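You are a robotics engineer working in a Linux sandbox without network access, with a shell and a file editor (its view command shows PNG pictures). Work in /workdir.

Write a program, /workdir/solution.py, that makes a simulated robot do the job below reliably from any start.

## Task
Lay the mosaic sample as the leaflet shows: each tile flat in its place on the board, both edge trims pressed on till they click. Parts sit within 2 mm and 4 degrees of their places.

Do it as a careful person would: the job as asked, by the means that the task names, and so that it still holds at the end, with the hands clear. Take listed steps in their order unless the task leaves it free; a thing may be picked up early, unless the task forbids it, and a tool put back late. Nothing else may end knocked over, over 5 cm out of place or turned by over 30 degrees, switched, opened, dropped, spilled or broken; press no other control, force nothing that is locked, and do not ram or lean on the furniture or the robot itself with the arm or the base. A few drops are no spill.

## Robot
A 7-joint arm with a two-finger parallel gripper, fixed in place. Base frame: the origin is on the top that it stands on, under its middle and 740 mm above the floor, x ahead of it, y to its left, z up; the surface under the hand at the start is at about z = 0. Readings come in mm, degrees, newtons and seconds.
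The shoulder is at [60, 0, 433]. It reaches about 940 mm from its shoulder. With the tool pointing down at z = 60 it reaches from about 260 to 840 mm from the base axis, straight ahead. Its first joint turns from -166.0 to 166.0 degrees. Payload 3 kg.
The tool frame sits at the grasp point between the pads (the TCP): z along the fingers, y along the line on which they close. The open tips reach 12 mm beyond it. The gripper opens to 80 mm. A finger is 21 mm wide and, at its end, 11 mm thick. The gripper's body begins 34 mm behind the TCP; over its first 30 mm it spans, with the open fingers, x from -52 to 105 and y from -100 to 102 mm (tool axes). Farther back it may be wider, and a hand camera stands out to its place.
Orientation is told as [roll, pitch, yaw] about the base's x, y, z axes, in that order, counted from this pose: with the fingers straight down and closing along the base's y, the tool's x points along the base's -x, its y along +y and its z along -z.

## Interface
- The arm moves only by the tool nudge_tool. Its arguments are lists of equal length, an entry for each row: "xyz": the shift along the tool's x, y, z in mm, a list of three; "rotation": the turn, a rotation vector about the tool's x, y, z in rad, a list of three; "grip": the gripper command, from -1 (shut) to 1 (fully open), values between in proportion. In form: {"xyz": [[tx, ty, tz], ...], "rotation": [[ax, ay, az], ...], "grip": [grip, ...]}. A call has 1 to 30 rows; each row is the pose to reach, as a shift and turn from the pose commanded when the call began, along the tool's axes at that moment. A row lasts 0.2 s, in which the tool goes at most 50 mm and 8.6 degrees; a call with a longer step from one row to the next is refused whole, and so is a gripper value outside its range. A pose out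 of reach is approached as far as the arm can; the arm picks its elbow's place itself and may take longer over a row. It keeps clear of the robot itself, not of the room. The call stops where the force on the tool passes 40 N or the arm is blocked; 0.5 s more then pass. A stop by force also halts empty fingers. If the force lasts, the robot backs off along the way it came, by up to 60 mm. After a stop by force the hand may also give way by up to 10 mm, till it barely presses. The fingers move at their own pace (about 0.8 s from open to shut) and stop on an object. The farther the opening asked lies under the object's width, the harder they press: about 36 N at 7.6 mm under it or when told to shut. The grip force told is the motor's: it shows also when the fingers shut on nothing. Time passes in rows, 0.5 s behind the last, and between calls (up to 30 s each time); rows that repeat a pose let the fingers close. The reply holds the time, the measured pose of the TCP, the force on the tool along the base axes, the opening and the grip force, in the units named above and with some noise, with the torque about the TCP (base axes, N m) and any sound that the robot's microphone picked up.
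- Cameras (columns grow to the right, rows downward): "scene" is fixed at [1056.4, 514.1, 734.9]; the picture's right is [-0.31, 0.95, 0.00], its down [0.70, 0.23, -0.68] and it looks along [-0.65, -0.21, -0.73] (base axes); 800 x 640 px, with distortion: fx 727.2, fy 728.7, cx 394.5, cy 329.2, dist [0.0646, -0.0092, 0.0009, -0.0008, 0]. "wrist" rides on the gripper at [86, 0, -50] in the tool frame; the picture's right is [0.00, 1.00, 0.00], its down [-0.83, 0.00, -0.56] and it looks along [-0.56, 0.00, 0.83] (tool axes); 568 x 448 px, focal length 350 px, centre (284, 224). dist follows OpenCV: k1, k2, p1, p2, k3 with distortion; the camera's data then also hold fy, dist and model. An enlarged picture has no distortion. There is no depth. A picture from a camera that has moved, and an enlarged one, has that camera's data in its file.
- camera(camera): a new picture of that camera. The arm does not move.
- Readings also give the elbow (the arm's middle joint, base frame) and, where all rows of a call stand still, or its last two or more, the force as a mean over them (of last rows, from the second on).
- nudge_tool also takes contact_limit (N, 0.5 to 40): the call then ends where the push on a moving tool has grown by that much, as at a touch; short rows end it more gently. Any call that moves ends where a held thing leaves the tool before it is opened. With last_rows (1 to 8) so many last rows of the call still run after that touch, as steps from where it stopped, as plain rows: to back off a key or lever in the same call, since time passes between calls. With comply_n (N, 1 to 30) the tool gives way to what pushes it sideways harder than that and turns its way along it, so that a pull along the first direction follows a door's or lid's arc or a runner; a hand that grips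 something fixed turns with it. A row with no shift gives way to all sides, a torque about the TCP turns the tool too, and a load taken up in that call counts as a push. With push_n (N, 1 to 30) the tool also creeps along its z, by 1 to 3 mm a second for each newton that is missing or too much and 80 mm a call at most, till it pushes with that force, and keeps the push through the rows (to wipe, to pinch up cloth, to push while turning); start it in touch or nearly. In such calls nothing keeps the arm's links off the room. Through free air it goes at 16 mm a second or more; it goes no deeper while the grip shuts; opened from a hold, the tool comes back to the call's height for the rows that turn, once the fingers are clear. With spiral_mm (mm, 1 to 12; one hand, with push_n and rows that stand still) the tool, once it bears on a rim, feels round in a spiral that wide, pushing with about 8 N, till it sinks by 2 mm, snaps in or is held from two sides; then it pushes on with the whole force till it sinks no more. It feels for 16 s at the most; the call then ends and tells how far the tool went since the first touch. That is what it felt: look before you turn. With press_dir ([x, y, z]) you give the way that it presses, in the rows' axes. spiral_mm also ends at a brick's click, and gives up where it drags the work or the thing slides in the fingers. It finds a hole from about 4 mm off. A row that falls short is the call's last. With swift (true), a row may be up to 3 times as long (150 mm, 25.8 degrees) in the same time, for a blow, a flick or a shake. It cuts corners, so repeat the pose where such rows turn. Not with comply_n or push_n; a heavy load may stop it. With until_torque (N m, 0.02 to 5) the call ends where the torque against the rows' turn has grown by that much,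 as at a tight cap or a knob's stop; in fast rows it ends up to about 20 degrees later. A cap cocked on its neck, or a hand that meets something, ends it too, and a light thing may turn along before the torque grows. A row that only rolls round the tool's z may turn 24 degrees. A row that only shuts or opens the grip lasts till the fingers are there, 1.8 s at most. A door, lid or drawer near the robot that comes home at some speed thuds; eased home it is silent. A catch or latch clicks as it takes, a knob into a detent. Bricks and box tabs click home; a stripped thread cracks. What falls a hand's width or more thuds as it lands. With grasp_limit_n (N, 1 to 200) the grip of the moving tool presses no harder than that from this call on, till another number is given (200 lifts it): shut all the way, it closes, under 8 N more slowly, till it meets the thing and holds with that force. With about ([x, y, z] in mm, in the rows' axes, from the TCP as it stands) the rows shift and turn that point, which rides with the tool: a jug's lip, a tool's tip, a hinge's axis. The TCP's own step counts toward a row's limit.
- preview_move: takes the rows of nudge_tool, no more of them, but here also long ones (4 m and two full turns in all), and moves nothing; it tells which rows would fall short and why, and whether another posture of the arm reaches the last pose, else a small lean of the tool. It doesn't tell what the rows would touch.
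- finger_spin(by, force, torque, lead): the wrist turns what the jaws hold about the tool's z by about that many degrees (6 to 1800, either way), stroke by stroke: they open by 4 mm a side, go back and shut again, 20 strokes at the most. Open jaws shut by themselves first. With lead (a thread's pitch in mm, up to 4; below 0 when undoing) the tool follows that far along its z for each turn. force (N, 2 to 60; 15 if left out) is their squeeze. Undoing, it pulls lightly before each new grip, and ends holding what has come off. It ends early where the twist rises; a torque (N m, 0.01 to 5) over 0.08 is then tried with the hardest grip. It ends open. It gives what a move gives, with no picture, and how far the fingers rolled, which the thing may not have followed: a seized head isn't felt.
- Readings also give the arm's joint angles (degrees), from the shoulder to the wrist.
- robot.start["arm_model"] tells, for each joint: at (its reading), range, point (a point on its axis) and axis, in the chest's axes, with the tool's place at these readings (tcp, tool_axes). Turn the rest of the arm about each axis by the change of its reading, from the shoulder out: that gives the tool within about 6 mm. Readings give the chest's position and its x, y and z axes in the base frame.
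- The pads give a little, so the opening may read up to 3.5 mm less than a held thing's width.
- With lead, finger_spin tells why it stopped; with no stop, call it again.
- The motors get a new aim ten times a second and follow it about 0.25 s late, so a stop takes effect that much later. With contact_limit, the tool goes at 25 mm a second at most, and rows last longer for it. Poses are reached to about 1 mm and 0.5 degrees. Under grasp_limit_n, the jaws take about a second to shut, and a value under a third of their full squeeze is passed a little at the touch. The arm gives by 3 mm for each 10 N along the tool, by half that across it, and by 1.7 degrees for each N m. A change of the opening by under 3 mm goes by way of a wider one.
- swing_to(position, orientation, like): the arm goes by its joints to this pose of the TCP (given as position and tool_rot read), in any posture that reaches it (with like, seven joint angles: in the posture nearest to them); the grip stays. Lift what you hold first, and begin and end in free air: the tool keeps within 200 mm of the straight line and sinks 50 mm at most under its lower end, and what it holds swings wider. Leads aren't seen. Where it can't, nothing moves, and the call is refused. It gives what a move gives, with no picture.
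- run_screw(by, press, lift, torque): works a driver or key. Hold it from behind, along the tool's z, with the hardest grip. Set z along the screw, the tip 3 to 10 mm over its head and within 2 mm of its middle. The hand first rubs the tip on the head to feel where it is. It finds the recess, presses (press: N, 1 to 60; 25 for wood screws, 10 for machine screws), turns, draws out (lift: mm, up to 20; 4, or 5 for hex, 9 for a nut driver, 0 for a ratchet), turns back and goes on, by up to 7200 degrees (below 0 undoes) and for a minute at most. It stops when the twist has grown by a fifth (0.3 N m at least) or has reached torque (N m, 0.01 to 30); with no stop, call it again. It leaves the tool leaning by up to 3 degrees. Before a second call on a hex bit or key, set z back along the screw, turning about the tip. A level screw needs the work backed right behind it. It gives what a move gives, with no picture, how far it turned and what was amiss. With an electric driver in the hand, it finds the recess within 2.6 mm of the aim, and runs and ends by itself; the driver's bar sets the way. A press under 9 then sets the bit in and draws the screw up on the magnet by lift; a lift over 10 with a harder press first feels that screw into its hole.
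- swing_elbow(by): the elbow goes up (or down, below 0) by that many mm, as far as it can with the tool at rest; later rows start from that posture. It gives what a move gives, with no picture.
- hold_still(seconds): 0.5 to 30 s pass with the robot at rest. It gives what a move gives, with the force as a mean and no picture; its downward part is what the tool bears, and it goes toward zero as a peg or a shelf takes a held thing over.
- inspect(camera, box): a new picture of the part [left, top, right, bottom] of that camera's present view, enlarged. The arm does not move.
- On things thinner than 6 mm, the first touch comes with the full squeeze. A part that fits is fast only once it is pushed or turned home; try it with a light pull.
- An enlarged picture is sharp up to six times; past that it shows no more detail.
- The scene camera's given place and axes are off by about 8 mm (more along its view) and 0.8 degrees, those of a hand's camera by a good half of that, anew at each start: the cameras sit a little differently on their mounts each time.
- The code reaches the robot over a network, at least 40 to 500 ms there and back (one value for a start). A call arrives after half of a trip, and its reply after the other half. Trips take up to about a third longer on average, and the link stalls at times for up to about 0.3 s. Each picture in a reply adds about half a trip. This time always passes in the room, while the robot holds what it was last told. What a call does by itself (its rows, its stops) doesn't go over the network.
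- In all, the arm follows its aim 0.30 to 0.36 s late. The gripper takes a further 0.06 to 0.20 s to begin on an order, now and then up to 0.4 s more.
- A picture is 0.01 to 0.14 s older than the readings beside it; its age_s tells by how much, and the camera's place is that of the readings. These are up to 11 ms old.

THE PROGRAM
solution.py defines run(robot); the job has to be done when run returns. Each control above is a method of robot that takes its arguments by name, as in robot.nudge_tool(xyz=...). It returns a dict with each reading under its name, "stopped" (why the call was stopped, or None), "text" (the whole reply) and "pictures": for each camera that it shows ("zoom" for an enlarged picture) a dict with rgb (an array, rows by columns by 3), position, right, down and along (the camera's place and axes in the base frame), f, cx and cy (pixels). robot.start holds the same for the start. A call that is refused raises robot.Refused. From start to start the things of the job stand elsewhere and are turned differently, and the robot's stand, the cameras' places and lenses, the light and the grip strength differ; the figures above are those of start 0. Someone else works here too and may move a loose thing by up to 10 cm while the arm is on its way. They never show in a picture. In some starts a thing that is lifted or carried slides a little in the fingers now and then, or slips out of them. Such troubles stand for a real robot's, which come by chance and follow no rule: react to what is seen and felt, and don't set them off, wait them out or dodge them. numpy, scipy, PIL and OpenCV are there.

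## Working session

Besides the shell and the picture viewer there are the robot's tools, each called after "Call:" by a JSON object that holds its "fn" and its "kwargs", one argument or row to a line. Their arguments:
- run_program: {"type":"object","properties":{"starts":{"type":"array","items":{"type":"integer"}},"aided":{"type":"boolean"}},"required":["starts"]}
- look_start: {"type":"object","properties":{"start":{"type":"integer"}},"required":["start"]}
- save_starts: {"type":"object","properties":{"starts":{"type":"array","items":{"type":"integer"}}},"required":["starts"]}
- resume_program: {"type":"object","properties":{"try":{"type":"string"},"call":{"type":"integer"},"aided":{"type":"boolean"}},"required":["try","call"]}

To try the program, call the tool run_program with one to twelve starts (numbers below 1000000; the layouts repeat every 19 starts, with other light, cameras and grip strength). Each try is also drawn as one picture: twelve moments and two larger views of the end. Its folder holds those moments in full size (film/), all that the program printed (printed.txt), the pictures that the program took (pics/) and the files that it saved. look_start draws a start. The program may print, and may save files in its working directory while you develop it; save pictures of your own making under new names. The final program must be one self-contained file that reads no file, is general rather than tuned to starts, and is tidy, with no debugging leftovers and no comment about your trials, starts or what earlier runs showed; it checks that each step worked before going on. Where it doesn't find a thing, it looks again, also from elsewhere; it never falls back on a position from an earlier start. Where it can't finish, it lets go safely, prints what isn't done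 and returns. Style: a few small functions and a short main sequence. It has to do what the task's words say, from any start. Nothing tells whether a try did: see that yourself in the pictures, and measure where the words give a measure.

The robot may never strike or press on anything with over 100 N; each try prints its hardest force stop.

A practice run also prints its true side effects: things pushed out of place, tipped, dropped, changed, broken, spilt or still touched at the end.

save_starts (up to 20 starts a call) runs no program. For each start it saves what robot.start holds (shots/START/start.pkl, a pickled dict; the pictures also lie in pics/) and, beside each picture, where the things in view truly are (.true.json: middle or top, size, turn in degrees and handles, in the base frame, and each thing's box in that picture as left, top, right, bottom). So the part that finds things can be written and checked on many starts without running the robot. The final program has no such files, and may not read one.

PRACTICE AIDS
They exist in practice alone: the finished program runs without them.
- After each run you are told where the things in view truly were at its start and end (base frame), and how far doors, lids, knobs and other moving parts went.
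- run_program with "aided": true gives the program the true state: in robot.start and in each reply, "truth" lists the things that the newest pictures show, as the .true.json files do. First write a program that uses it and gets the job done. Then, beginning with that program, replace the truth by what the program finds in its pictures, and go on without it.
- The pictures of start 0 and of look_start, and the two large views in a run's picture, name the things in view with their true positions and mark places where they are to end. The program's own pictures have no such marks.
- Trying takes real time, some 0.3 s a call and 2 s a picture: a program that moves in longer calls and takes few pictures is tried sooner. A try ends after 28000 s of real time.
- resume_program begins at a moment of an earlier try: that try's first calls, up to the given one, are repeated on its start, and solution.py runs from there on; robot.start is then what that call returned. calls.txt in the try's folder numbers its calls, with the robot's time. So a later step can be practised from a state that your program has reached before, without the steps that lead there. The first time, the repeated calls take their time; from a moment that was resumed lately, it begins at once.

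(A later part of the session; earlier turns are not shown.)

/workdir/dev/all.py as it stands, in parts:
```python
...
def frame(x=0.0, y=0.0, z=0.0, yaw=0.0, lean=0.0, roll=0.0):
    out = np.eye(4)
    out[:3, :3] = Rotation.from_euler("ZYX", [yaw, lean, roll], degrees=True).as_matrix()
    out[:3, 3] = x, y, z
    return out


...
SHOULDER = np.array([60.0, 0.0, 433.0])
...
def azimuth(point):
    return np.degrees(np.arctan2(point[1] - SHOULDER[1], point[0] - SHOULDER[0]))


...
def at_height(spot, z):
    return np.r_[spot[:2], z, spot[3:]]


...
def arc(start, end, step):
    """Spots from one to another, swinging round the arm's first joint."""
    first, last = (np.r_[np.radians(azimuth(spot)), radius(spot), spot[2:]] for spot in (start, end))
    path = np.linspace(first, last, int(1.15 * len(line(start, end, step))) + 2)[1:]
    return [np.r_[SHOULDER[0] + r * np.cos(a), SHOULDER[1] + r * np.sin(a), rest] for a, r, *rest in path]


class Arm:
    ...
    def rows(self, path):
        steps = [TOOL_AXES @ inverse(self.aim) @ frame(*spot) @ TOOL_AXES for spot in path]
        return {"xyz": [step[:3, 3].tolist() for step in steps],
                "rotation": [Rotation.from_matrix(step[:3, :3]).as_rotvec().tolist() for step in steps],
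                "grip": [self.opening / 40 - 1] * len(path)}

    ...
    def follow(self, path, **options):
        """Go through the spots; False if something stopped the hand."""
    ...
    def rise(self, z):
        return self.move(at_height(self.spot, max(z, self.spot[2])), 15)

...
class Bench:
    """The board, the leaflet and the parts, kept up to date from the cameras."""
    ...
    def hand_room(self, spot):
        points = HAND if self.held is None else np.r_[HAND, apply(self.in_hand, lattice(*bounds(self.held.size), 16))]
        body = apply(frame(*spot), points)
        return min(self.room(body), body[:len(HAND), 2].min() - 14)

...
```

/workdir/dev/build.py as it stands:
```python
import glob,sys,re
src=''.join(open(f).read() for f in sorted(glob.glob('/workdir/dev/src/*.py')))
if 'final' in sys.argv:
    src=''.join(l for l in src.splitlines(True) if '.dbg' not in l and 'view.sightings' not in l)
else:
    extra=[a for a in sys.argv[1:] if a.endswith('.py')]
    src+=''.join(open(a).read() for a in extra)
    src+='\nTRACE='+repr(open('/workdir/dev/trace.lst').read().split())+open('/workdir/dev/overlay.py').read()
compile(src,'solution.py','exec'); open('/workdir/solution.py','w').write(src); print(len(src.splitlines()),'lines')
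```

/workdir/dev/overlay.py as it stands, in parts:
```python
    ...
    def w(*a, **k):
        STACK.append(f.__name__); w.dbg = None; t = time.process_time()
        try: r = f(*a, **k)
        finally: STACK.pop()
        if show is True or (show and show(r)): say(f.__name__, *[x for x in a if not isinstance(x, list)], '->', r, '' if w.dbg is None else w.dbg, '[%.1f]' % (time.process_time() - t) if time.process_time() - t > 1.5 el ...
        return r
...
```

View /workdir/v/a.png

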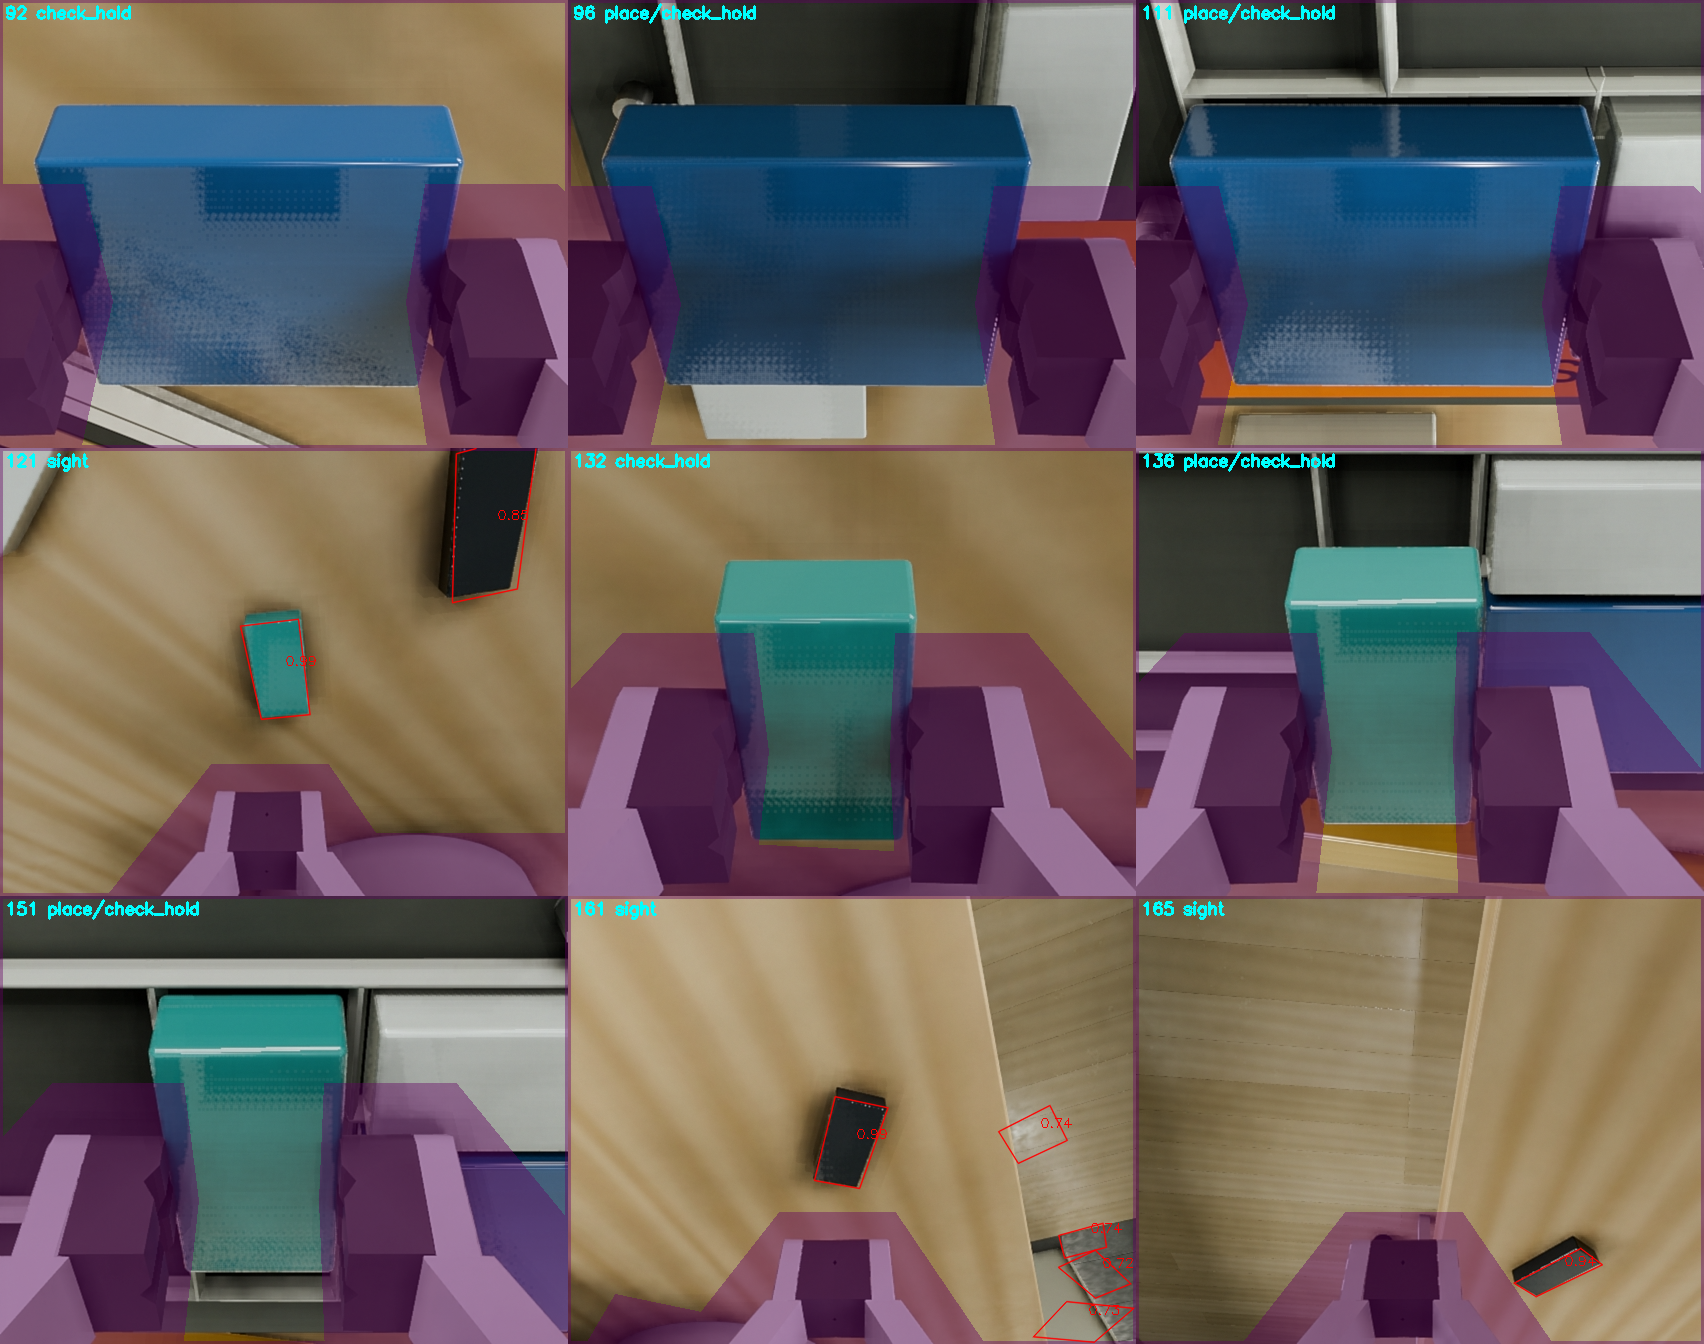

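```bash
cd /workdir/dev; cat > exp1.py <<'E'

def run(robot):
    bench=Bench(robot); arm=bench.arm
    def j(tag): print(tag,arm.reply['position'],arm.reply['tool_rot'],arm.reply['joint angles'],arm.reply['t'],arm.reply['stopped'])
    def go(p,rel,lean=0):
        s=np.r_[p,azimuth(p)+rel,lean]; ok=arm.follow(arc(arm.spot,s,38)+[s]); j(f'go {ok}')
    arm.rise(340); go([440,-40,340],0); go([440,-40,90],180)
    for x,y in ((300,-47),(250,-47),(225,-47),(205,-47),(200,125),(124,-195),(176,268)):
        out=''
        for yaw in (range(120,241,15) if y>-100 and y<200 else range(45,136,15) if y<0 else range(195,286,15)):
            for lean in (0,-12):
                s=np.array([x,y,20,yaw,lean]); m=np.r_[SHOULDER[:2]+380*frame(yaw=azimuth(s))[:2,0],70,yaw,0]
                path=arc(arm.spot,m,38)+arc(m,at_height(s,60),38)+[s]
                r=robot.preview_move(**arm.rows(path[::-(len(path)//30+1)][::-1])); w=r.get('would fall short')
                out+=f' {yaw}/{lean}[{bench.hand_room(s):.0f}]:'+('ok' if not w else 'J'+w.split('joint ')[1].split(' at')[0] if 'joint ' in w else 'body' if 'body' in w else w[:30])
        print(x,y,'az %.0f'%azimuth((x,y)),out)
    go([240,-47,70],190); go([240,-47,30],190); go([240,-47,70],190); go([440,-40,70],190)
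    for by in (200,200):
        arm.reply=robot.swing_elbow(by=by); j('elbow'); print(arm.reply['text'][:200])
    go([440,-40,90],0); go([440,-40,340],0)
E
python3 build.py exp1.py
```

```text
1160 lines
```

Call:
{"fn": "run_program", "kwargs": {
  "starts": [3]
}}

```text
start 3: the program ran to its end; ended at 43 s after 131 calls; force stops 0; side effects: none; picture: runs/012_start3/film.png
truly, at the start (base frame, mm): sample board middle [476.0, 285.0, 11.0], turned 45.0 degrees; large mosaic tile middle [474.0, 528.0, 5.0], turned -2.0 degrees; long mosaic tile middle [389.0, 102.0, 5.0], turned -72.0 degrees; small mosaic tile middle [691.0, 468.0, 5.0], turned 25.0 degrees; long mosaic tile middle [246.0, 86.0, 5.0], turned -175.0 degrees; long mosaic tile middle [555.0, 463.0, 5.0], turned 109.0 degrees; large mosaic tile middle [331.0, 184.0, 5.0], turned 45.0 degrees; long mosaic tile middle [305.0, 14.0, 5.0], turned -172.0 degrees; small mosaic tile middle [196.0, 336.0, 5.0], turned 58.0 degrees; small mosaic tile middle [675.0, 519.0, 5.0], turned 108.0 degrees; long mosaic tile middle [596.0, 246.0, 5.0], turned 180.0 degrees; edge trim middle [381.0, 345.0, 6.0], turned 31.0 degrees; edge trim middle [346.0, 447.0, 6.0], turned 41.0 degrees
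truly, at the end (base frame, mm): sample board middle [476.0, 285.0, 11.0], turned 45.0 degrees; large mosaic tile middle [474.0, 528.0, 5.0], turned -2.0 degrees; long mosaic tile middle [389.0, 102.0, 5.0], turned -72.0 degrees; small mosaic tile middle [691.0, 468.0, 5.0], turned 25.0 degrees; long mosaic tile middle [246.0, 86.0, 5.0], turned -175.0 degrees; long mosaic tile middle [555.0, 463.0, 5.0], turned 109.0 degrees; large mosaic tile middle [331.0, 184.0, 5.0], turned 45.0 degrees; long mosaic tile middle [305.0, 14.0, 5.0], turned -172.0 degrees; small mosaic tile middle [196.0, 336.0, 5.0], turned 58.0 degrees; small mosaic tile middle [675.0, 519.0, 5.0], turned 108.0 degrees; long mosaic tile middle [596.0, 246.0, 5.0], turned 180.0 degrees; edge trim middle [381.0, 345.0, 6.0], turned 31.0 degrees; edge trim middle [346.0, 447.0, 6.0], turned 41.0 degrees
[16]:ok 165/-12[13]:ok 180/0[16]:ok 180/-12[13]:ok 195/0[16]:body 195/-12[13]:ok 210/0[-5]:body 210/-12[4]:ok 225/0[-14]:body 225/-12[-10]:body 240/0[-16]:body 240/-12[-13]:body
205 -47 az -18  120/0[-25]:J4, 6 120/-12[-14]:body 135/0[-15]:body 135/-12[-13]:body 150/0[-14]:body 150/-12[-5]:body 165/0[-3]:body 165/-12[8]:ok 180/0[3]:body 180/-12[13]:ok 195/0[-4]:body 195/-12[7]:body 210/0[-14]:body 210/-12[-10]:body 225/0[-26]:body 225/-12[-13]:body 240/0[-30]:body 240/-12[-24]:body
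200 125 az 42  120/0[-21]:body 120/-12[-22]:body 135/0[-22]:body 135/-12[-17]:body 150/0[-15]:body 150/-12[-10]:body 165/0[-9]:J4, 6 165/-12[2]:body 180/0[-2]:body 180/-12[9]:ok 195/0[-7]:body 195/-12[4]:ok 210/0[-14]:body 210/-12[-10]:body 225/0[-14]:body 225/-12[-13]:body 240/0[-14]:body 240/-12[-14]:body
124 -195 az -72  45/0[-14]:body 45/-12[-12]:body 60/0[-14]:body 60/-12[-5]:body 75/0[6]:body 75/-12[13]:ok 90/0[13]:ok 90/-12[13]:ok 105/0[8]:ok 105/-12[13]:ok 120/0[7]:body 120/-12[13]:ok 135/0[1]:body 135/-12[9]:body
176 268 az 67  195/0[8]:body 195/-12[13]:ok 210/0[4]:body 210/-12[10]:ok 225/0[7]:ok 225/-12[13]:ok 240/0[8]:ok 240/-12[13]:ok 255/0[6]:ok 255/-12[13]:ok 270/0[1]:body 270/-12[11]:ok 285/0[-6]:body 285/-12[5]:ok
go True [238.8, -44.6, 67.3] [0.1, -0.1, 175.4] [-61.3, 32.1, 21.5, 162.3, -137.4, 16.9, -79.6] 24.2 None
go True [239.6, -47.1, 29.9] [0.1, -0.1, 175.3] [-62.9, 41.9, 20.7, 157.8, -141.1, 22.4, -79.2] 25.7 None
go True [238.9, -46.8, 70.1] [0.1, -0.1, 175.3] [-61.9, 31.3, 21.5, 162.6, -136.7, 16.4, -80.7] 27.3 None
go True [441.1, -41.0, 70.9] [-0.2, -0.1, -176.3] [-40.1, 34.3, 19.8, 144.4, -74.3, 11.3, -133.3] 29.6 None
elbow [441.7, -41.4, 70.7] [-0.1, 0.0, -176.2] [-9.1, 30.3, -1.2, 151.7, -18.4, -2.1, -175.6] 31.7 None
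t: 31.7
position: [441.7, -41.4, 70.7]
tool_rot: [-0.1, 0.0, -176.2]
contact_force: [0.0, 0.1, 0.5]
moment: [0.02, 0.0, -0.01]
gripper_width: 80.0
grip_force: 0.1
joint angles: [-9.1, 30.3, -1.2, 151.
elbow [441.4, -41.0, 70.6] [0.0, 0.0, -176.2] [-8.8, 30.3, -1.4, 151.8, -18.4, -2.1, -175.5] 32.8 None
t: 32.8
position: [441.4, -41.0, 70.6]
tool_rot: [0.0, 0.0, -176.2]
contact_force: [1.0, 0.2, 0.1]
moment: [-0.02, -0.01, 0.03]
gripper_width: 80.0
grip_force: 0.0
joint angles: [-8.8, 30.3, -1.4, 151
go True [439.6, -39.5, 89.4] [-0.1, 0.1, -6.1] [19.3, 28.4, -13.0, 148.7, 59.7, 7.0, -45.5] 40.5 None
go True [440.9, -38.3, 340.9] [-0.1, 0.0, -6.1] [36.1, -28.2, -43.3, 154.5, -25.2, 49.7, 19.4] 43.3 None
calls 131 pics 0 real 45 cpu 2
```

```bash
cd /workdir; ls; ls dev dev/src runs; wc -l dev/src/*; cat dev/src/10_kit.py dev/src/20_geo.py dev/src/30_view.py dev/src/40_pattern.py
```

```text
dev
pics
runs
shots
solution.py
start0
v
dev:
all.py
build.py
col.py
exp1.py
g4.py
g5.py
g6.py
geo.py
geo2.py
geo3.py
lay.py
lib.py
lib0.py
overlay.py
show.py
src
t1.py
t2.py
t3.py
t4.py
t5.py
t6.py
tr.sh
trace.lst
x3.npy
x3b.npy

dev/src:
10_kit.py
20_geo.py
30_view.py
40_pattern.py
50_edges.py
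60_parts.py
70_arm.py
80_bench.py
85_look.py
90_job.py

runs:
002_start1
003_start3
004_start3
005_start3
006_start3
007_start3
008_start3
009_start3
010_start3
011_start3
012_start3
   44 dev/src/10_kit.py
   54 dev/src/20_geo.py
   50 dev/src/30_view.py
   60 dev/src/40_pattern.py
  106 dev/src/50_edges.py
   99 dev/src/60_parts.py
  134 dev/src/70_arm.py
  146 dev/src/80_bench.py
  149 dev/src/85_look.py
  225 dev/src/90_job.py
 1067 total
"""Lay the mosaic sample: ten tiles into their pockets, then both edge trims onto their studs.

Lengths are in mm and angles in degrees. A frame is a 4 x 4 matrix. The hand's frame sits at the
grasp point with z up, y along the closing line and x pointing away from the hand camera.
"""
import itertools
from dataclasses import dataclass, field

import cv2
import numpy as np
from scipy.ndimage import gaussian_filter1d, map_coordinates
from scipy.optimize import least_squares, linear_sum_assignment, minimize
from scipy.spatial import Delaunay
from scipy.spatial.transform import Rotation

# ---------------------------------------------------------------- the kit

LARGE, LONG, SMALL, TRIM = (49, 49, 10), (49, 23, 10), (23, 23, 10), (184, 14, 11)
NAMES = {LARGE: "large tile", LONG: "long tile", SMALL: "small tile", TRIM: "edge trim"}

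# The leaflet's steps in their order: colour, size and (x, y, yaw) from the middle of the grid.
STEPS = [
    ("white", LONG, (-65, -26, 0)), ("blue", LARGE, (-65, 13, 0)),
    ("teal", LONG, (-26, -13, 90)), ("black", SMALL, (-26, 26, 0)),
    ("white", LARGE, (13, -13, 0)), ("grey", LONG, (13, 26, 0)),
    ("blue", SMALL, (52, -26, 0)), ("black", LONG, (52, 13, 90)),
    ("blue", LONG, (78, -13, 90)), ("teal", SMALL, (78, 26, 0)),
    ("gold", TRIM, (0, -47.5, 0)), ("gold", TRIM, (0, 47.5, 0)),
]

# Log brightness, red and blue tint of each colour, against the wood of the table.
COLOURS = {"blue": (-0.33, -0.9, 0.58), "teal": (0.02, -0.9, 0.2), "white": (0.25, -0.13, 0.2),
           "grey": (-0.03, -0.18, 0.23), "black": (-1.0, -0.25, 0.27), "gold": (-0.14, 0.03, -0.32)}

BOARD_TOP = 16.0
BOARD_SIZE, BOARD_MIDDLE = (228, 124, BOARD_TOP), np.array([-12, 0.65, BOARD_TOP])
LABEL = ((-121, -54), (-101, 54))
RIBS = [((-91, -39), (91, -39)), ((-91, 39), (91, 39)), ((-91, -13), (-39, -13)),
        ((-39, 13), (39, 13)), ((39, -13), (65, -13)), ((65, 13), (91, 13))]
RIBS += [((x, -39), (x, 39)) for x in (-91, -39, -13, 39, 65, 91)]
STUD_X = 65

# The leaflet's frame sits in the middle of its lower edge, with y pointing behind it.
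SHEET_WIDTH, SHEET_LENGTH, SHEET_LEAN, LEAFLET_DEPTH = 420, 297, 28, 193


# ---------------------------------------------------------------- geometry

def frame(x=0.0, y=0.0, z=0.0, yaw=0.0, lean=0.0, roll=0.0):
    out = np.eye(4)
    out[:3, :3] = Rotation.from_euler("ZYX", [yaw, lean, roll], degrees=True).as_matrix()
    out[:3, 3] = x, y, z
    return out


def unframe(pose):
    """The x, y, z, yaw, lean and roll of a frame."""
    return np.r_[pose[:3, 3], Rotation.from_matrix(pose[:3, :3]).as_euler("ZYX", degrees=True)]


def apply(pose, points):
    return np.asarray(points, float) @ pose[:3, :3].T + pose[:3, 3]


def inverse(pose):
    return np.linalg.inv(pose)


def wrap(angle, period=360):
    return (angle + period / 2) % period - period / 2


def lattice(low, high, step=1e9):
    """Points that fill a box, at most a step apart; by default only its corners."""
    axes = [np.linspace(a, b, int(np.ceil((b - a) / step)) + 1) for a, b in zip(low, high)]
    return np.stack(np.meshgrid(*axes, indexing="ij"), -1).reshape(-1, len(axes))


def bounds(size, margin=0.0):
    """The box of a part in its own frame, which sits in the middle of its top face."""
    x, y, z = size
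    return np.array([-x / 2, -y / 2, -z]) - margin, np.array([x / 2, y / 2, 0]) + margin


def box_distance(points, low, high):
    outside = np.maximum(np.subtract(low, points), np.subtract(points, high))
    return np.linalg.norm(outside.clip(0), axis=-1) + outside.max(-1).clip(max=0)


def on_sheet(points):
    """Points given along and up the leaflet's face, in the leaflet's frame."""
    along, up = np.asarray(points, float).T
    lean = np.radians(SHEET_LEAN)
    return np.c_[along, up * np.sin(lean), 2 + up * np.cos(lean)]


def ramp(value, zero, one):
    return np.clip((value - zero) / (one - zero), 0, 1)


# ---------------------------------------------------------------- pictures

def camera_frame(picture):
    out = np.eye(4)
    axes = np.array([picture["right"], picture["down"], picture["along"]], float).T
    out[:3, :3] = Rotation.from_matrix(axes).as_matrix()
    out[:3, 3] = picture["position"]
    return out


class View:
    """An undistorted picture, its camera's frame and a mask of the pixels worth looking at."""

    def __init__(self, picture, camera):
        self.rgb = np.ascontiguousarray(picture["rgb"], np.float32)
        self.focal, self.centre = picture["f"], np.array([picture["cx"], picture["cy"]]) - 0.5
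        self.camera = camera
        self.clear = np.zeros(self.rgb.shape[:2], np.float32)
        self.clear[3:-3, 3:-3] = 1

    def project(self, points, camera=None):
        local = apply(inverse(self.camera if camera is None else camera), points)
        return local[..., :2] / local[..., 2:].clip(1) * self.focal + self.centre

    def point_at(self, pixel, height):
        ray = self.camera[:3, :3] @ np.r_[(pixel - self.centre) / self.focal, 1]
        return self.camera[:3, 3] + ray * (height - self.camera[2, 3]) / min(ray[2], -1e-3)

    def hide(self, points, mask=None):
        """Strike the outline of a convex body from the mask."""
        points = points[apply(inverse(self.camera), points)[:, 2] > 8]
        if len(points) > 2:
            outline = cv2.convexHull(self.project(points).round().astype(np.int32))
            cv2.fillConvexPoly(self.clear if mask is None else mask, outline, 0)


def sample(image, pixels):
    """The image's values at an array of pixels; zero outside it."""
    flat = np.asarray(pixels, np.float32).reshape(-1, 2)
    rows = np.resize(flat, (len(flat) // 1024 + 1, 1024, 2))
    values = cv2.remap(image, rows, None, cv2.INTER_LINEAR).reshape(-1, *image.shape[2:])
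    return values[:len(flat)].reshape(*np.shape(pixels)[:-1], *image.shape[2:])


def tints(rgb):
    """Log brightness, and how much redder and bluer than green the pixels are."""
    red, green, blue = np.moveaxis(np.log(rgb + 8), -1, 0)
    return np.stack([green, red - green, blue - green], -1)


# ---------------------------------------------------------------- finding the board and the leaflet

WOOD, PAPER, DARK = (0, 0.14, -0.28), (0.3, 0, -0.03), (-0.55, -0.03, -0.1)
ORANGE, BLUE = (-0.2, 0.5, -0.75), (-0.45, -0.55, 0.35)


def make_pattern(patches, anchors, step, place=np.array):
    """Points with the tints expected there, and the middles of the orange patches among them."""
    groups = [(place(lattice(low, high, step)), tint) for low, high, tint in patches]
    return (np.concatenate([points for points, _ in groups]),
            np.concatenate([[tint] * len(points) for points, tint in groups]), place(anchors))


BOARD_PATTERN = make_pattern(
    [((-118, -50, 16), (-104, 50, 16), ORANGE), ((-96, -58, 16), (98, -45, 16), DARK),
     ((-96, 45, 16), (98, 58, 16), DARK), ((97, -40, 16), (97, 40, 16), DARK),
     ((-96, -40, 16), (-96, 40, 16), DARK), ((-143, -60, 6), (-143, 60, 6), WOOD),
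     ((119, -60, 6), (119, 60, 6), WOOD), ((-120, -79, 6), (100, -79, 6), WOOD),
     ((-120, 79, 6), (100, 79, 6), WOOD)], [(-111, 0, 16)], 8)

LEAFLET_PATTERN = make_pattern(
    [((44, 18), (50, 74), ORANGE), ((62, 45), (81, 64), BLUE), ((146, 29), (152, 48), BLUE),
     ((-154, 55), (-150, 72), ORANGE), ((-135, 63), (-119, 72), BLUE), ((132, 50), (136, 66), DARK),
     ((-170, 213), (-130, 227), DARK), ((120, 110), (200, 170), PAPER), ((-25, 10), (30, 75), PAPER),
     ((174, 10), (202, 85), PAPER), ((-202, 10), (-176, 85), PAPER), ((-200, 4), (200, 4), PAPER),
     ((-200, -14), (200, -14), WOOD)], [(47, 46), (-152, 64)], 10, on_sheet)


def find_pattern(view, pattern):
    """The frame in which a pattern with an orange patch matches the picture, or None."""
    points, expected, anchors = pattern
    tint = tints(cv2.GaussianBlur(view.rgb, (0, 0), 1.2))

    def mismatch(spot):
        pixels = view.project(apply(frame(spot[0], spot[1], 0, spot[2]), points))
        seen = sample(view.clear, pixels) > 0.99
        if seen.mean() < 0.6:
            return 1.0
        found, wanted = sample(tint, pixels[seen]), expected[seen]
        found, wanted = found - found.mean(0), wanted - wanted.mean(0)
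        return 1 - (found * wanted).sum() / (np.linalg.norm(found) * np.linalg.norm(wanted) + 1e-6)

    redness = (tint[..., 1] - np.percentile(tint[..., 1], 75) - 0.12).clip(0) * view.clear
    _, blobs, _, middles = cv2.connectedComponentsWithStats(
        cv2.dilate((redness > 0).astype(np.uint8), np.ones((5, 5), np.uint8)))
    spots = []
    for blob in 1 + np.argsort(-np.bincount(blobs.ravel(), redness.ravel() ** 2)[1:])[:8]:
        for anchor, yaw in itertools.product(anchors, range(0, 360, 4)):
            origin = view.point_at(middles[blob], anchor[2]) - apply(frame(yaw=yaw), anchor)
            spots.append((origin[0], origin[1], yaw))
    fits = [minimize(mismatch, spot, method="Nelder-Mead",
                     options={"initial_simplex": spot + np.eye(4, 3) * (8, 8, 3), "xatol": 0.3})
            for spot in sorted(spots, key=mismatch)[:4]]
    best = min(fits, key=lambda fit: fit.fun, default=None)
    view.dbg = None if best is None else best.fun
    if best is None or best.fun > 0.3:
        return None
    return frame(best.x[0], best.x[1], 0, best.x[2])
```

```bash
cd /workdir; cat dev/src/50_edges.py dev/src/60_parts.py
```

```text
# ---------------------------------------------------------------- exact poses from edges

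def loop(corners):
    return [(corners[i - 1], corners[i]) for i in range(len(corners))]


def rectangle(low, high, z):
    """The corners of a level rectangle, anticlockwise."""
    return np.array([(low[0], low[1], z), (high[0], low[1], z), (high[0], high[1], z), (low[0], high[1], z)])


def board_edges(eye):
    """The board's clean edges as seen from a point, each with its brighter side on the left."""
    edges = loop(rectangle(*LABEL, BOARD_TOP))
    edges += [(end + BOARD_MIDDLE, start + BOARD_MIDDLE)
              for start, end in part_edges(BOARD_SIZE, eye - BOARD_MIDDLE, False, 2.2)]
    for ends in RIBS:
        for start, end in itertools.permutations(np.c_[ends, [BOARD_TOP] * 2]):
            right = np.cross(end - start, (0, 0, 1)) / np.linalg.norm(end - start)
            slope = right @ (start - eye) / (eye[2] - BOARD_TOP)
            if slope > 0.15:
                far_side = right * max(0.38 + 4.17 * slope, 0.95 + 2.5 * slope)
                edges.append((start + far_side, end + far_side))
    return edges


def leaflet_edges(eye):
    return loop(on_sheet(rectangle((-SHEET_WIDTH / 2, 0), (SHEET_WIDTH / 2, SHEET_LENGTH), 0)[:, :2]))


def part_edges(size, eye, lower, radius=1.0):
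    """A part's outline as seen from a point: its far upper edges and, on request, its near lower ones."""
    low, high = bounds(size, -radius)
    edges = []
    for start, end in loop(rectangle(low, high, high[2])):
        along = (end - start) / np.linalg.norm(end - start)
        drop = np.array([0, 0, low[2] - high[2]]) * (np.cross(along, eye - start)[2] < -radius)
        grazing = np.cross(along, eye - start - drop)
        if lower or not drop.any():
            offset = drop + radius * grazing / np.linalg.norm(grazing)
            edges.append((start + offset, end + offset))
    return edges


def match_edges(view, pose, camera, edges, reach, signed, spacing):
    """Points on a model's edges, with the nearby edges of the picture that they belong to."""
    points, ahead = [], []
    for start, end in edges:
        length = np.linalg.norm(end - start)
        for part in np.linspace(2.5, length - 2.5, max(int(length / spacing), 4)) / length:
            points.append(start + part * (end - start))
            ahead.append(points[-1] + (end - start) / length)
    points = np.array(points)
    pixels = view.project(apply(pose, points), camera)
    along = view.project(apply(pose, ahead), camera) - pixels
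    scale = view.focal / apply(inverse(camera) @ pose, points)[:, 2].clip(20)
    left = along[:, ::-1] * (1, -1) / (np.linalg.norm(along, axis=1, keepdims=True) + 1e-9)
    offsets = np.linspace(-1.4, 1.4, 57) * reach
    lines = pixels[:, None] + (left * scale[:, None])[:, None] * offsets[:, None]
    seen = sample(view.clear, lines[:, 8:-8]).min(1) > 0.99
    profile = np.mean([sample(view.rgb, lines + k * along[:, None]) for k in (-1, -0.5, 0, 0.5, 1)], 0)
    blur = max(2.0, 0.8 / (np.median(scale) * reach / 20))
    rise = gaussian_filter1d(profile, blur, axis=1, order=1) * blur * 2.5
    strength = np.linalg.norm(rise, axis=2) * (rise.sum(2) > 0 if signed else 1)
    peak = 8 + (strength.clip(max=60) + 0.1 * strength)[:, 8:-8].__mul__(
        np.exp(-0.5 * (offsets[8:-8] / reach) ** 2)).argmax(1)
    rows = np.arange(len(points))
    for _ in range(4):
        peak = (peak + np.argmax([strength[rows, peak + k] for k in (-1, 0, 1)], 0) - 1).clip(1, 55)
    before, top, after = (strength[rows, peak + k] for k in (-1, 0, 1))
    shift = offsets[peak] + ((before - after) / (2 * (before + after - 2 * top) - 1e-6)).clip(-1, 1) * reach / 20
    good = seen & (top > 8)
    found = pixels + left * (scale * shift)[:, None]
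    return points[good], found[good], (left / scale[:, None])[good], seen.sum()


def fit_edges(views, place, edges, spread, reaches, signed=False, spacing=4):
    """Fit small changes of the given spread; place(changes, view) gives the model's and camera's frames.

    Returns the changes, their standard errors and the share of the visible edge points that fit.
    """
    def misses(changes):
        out = []
        for view, (points, found, across, _) in zip(views, matches):
            pose, camera = place(changes, view)
            out.append(((view.project(apply(pose, points), camera) - found) * across).sum(1))
        return np.concatenate(out)

    def cost(changes):
        miss = misses(changes) / noise
        return np.r_[np.sign(miss) * np.sqrt(np.log1p(miss ** 2)), changes / spread]

    changes = np.zeros(len(spread))
    for reach in reaches:
        noise, matches = reach / 4, []
        for view in views:
            pose, camera = place(changes, view)
            eye = apply(inverse(pose), camera[:3, 3])
            matches.append(match_edges(view, pose, camera, edges(eye), reach, signed, spacing))
        fit = least_squares(cost, changes, x_scale=spread, max_nfev=12)
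        changes = fit.x
    errors = np.sqrt(np.diag(inverse(fit.jac.T @ fit.jac)))
    fit_edges.dbg = (matches, misses(changes))
    return changes, errors, (abs(misses(changes)) < 2 * noise).sum() / max(sum(m[3] for m in matches), 1)


# ---------------------------------------------------------------- finding loose parts

CELL = 1.5


@dataclass
class Sighting:
    size: tuple
    pose: np.ndarray
    tint: np.ndarray
    score: float


def stencil(size, yaw, sweep, shape=None, at=None):
    """Masks of a part's top face, of its whole outline and of a ring round that, on a grid of cells."""
    corners = apply(frame(yaw=yaw), rectangle(*bounds(size), 0))[:, :2] / CELL
    outline = np.r_[corners, corners + sweep * size[2] / CELL]
    if shape is None:
        at = np.ceil(abs(outline).max(0) + 4).astype(int)
        shape = 2 * at[::-1] + 1
    top, whole = np.zeros((2, *shape), np.uint8)
    for mask, points in ((top, corners), (whole, outline)):
        cv2.fillConvexPoly(mask, cv2.convexHull(((points + at) * 16).astype(np.int32)), 1, shift=4)
    ring = cv2.dilate(whole, np.ones((7, 7), np.uint8)) - whole
    return cv2.erode(top, np.ones((3, 3), np.uint8)), whole, ring


def best_stencil(likeness, sizes, sweep):
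    """The score, size, yaw and cell of the part that explains a patch of a likeness map best."""
    def score(size, yaw):
        top, _, ring = stencil(size, yaw, sweep)
        kernel = np.float32(top / top.sum() - ring / ring.sum())
        _, peak, _, at = cv2.minMaxLoc(cv2.filter2D(likeness, -1, kernel, borderType=cv2.BORDER_CONSTANT))
        return peak, size, yaw, at

    if sizes == [TRIM]:
        moments = cv2.moments(np.uint8(likeness > 0.6))
        yaw = np.degrees(np.arctan2(2 * moments["mu11"], moments["mu20"] - moments["mu02"])) / 2
        return max(score(TRIM, yaw + turn) for turn in np.arange(-4, 5))
    _, size, yaw, _ = max(score(size, yaw) for size in sizes for yaw in range(0, 180 if size == LONG else 90, 10))
    return max(score(size, yaw + turn) for turn in (-6, -3, 0, 3, 6))


def table_tints(view, ground):
    """The picture's tints at a grid of points, less those of the wood around, and where they are known."""
    pixels = view.project(ground)
    clear = sample(view.clear, pixels) > 0.99
    tint = cv2.GaussianBlur(sample(tints(view.rgb), pixels), (0, 0), 0.7)
    warm = clear & (tint[..., 1] - tint[..., 2] > 0.12)
    if warm.sum() < 200:
        return tint, clear & False
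    wood = np.median(tint[warm], 0)
    plain = clear & (abs(tint - wood)[..., 1:] < (0.1, 0.25)).all(-1)
    coarse = np.where(plain[..., None], tint, wood)[::4, ::4]
    coarse = cv2.medianBlur(np.uint8(np.clip(128 + 200 * (coarse - wood), 0, 255)), 15)
    return tint - wood - (cv2.resize(np.float32(coarse), clear.shape[::-1]) - 128) / 200, clear


def find_parts(view, middle, span):
    """The parts that lie flat on the table in a square round a point."""
    axis = np.arange(-span, span, CELL)
    ground = np.dstack([*np.meshgrid(middle[0] + axis, middle[1] + axis), np.full((len(axis),) * 2, 10.0)])
    tint, clear = table_tints(view, ground)
    bright, red, blue = np.moveaxis(tint, -1, 0)
    tile = ramp(blue - red, 0.11, 0.21)
    gold = ramp(-blue - 1.85 * red, 0.04, 0.13) * ramp(blue - red, 0.15, 0.08)
    vivid, bluish = red < -0.45, blue + 0.25 * red > 0.17
    shades = [vivid & bluish, vivid & ~bluish, ~vivid & (bright > -0.4), ~vivid & (bright <= -0.4)]
    found = []
    for likeness, sizes, kinds in ((tile, [LARGE, LONG, SMALL], shades), (gold, [TRIM], [])):
        solid = cv2.morphologyEx(np.uint8(likeness * clear > 0.5), cv2.MORPH_OPEN, np.ones((3, 3), np.uint8))
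        count, blobs, stats, middles = cv2.connectedComponentsWithStats(solid)
        least = 0.4 * sizes[-1][0] * sizes[-1][1] / CELL ** 2
        for blob in range(1, count):
            left, top, width, height, area = stats[blob]
            if not least < area < 9000 / CELL ** 2 or max(width, height) * CELL > 2.2 * sizes[0][0] + 20:
                continue
            crop = np.s_[max(top - 10, 0):top + height + 10, max(left - 10, 0):left + width + 10]
            eye = view.camera[:3, 3] - ground[int(middles[blob][1]), int(middles[blob][0])]
            sweep = eye[:2] / (eye[2] + 10)
            mine = blobs[crop] == blob
            rest = np.float32(np.where(clear[crop], likeness[crop], 0.45))
            while (rest * mine).sum() > least:
                patch = rest * (mine | (blobs[crop] == 0))
                best = best_stencil(patch, sizes, sweep)
                for kind in kinds if best[0] < 0.75 else ():
                    if least < (patch * kind[crop]).sum() < 0.85 * patch.sum():
                        best = max(best, best_stencil(patch * kind[crop], sizes, sweep))
                score, size, yaw, at = best
                face, whole, ring = (mask > 0 for mask in stencil(size, yaw, sweep, rest.shape, at))
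                if score < 0.6 or clear[crop][face].mean() < 0.6 or clear[crop][ring].mean() < 0.4:
                    break
                rest[whole] = 0
                colour = np.median(tint[crop][face & clear[crop]], 0)
                found.append(Sighting(size, frame(*ground[crop][at[1], at[0], :2], size[2], yaw), colour, score))
    view.dbg = tile * clear, gold * clear
    return found
```

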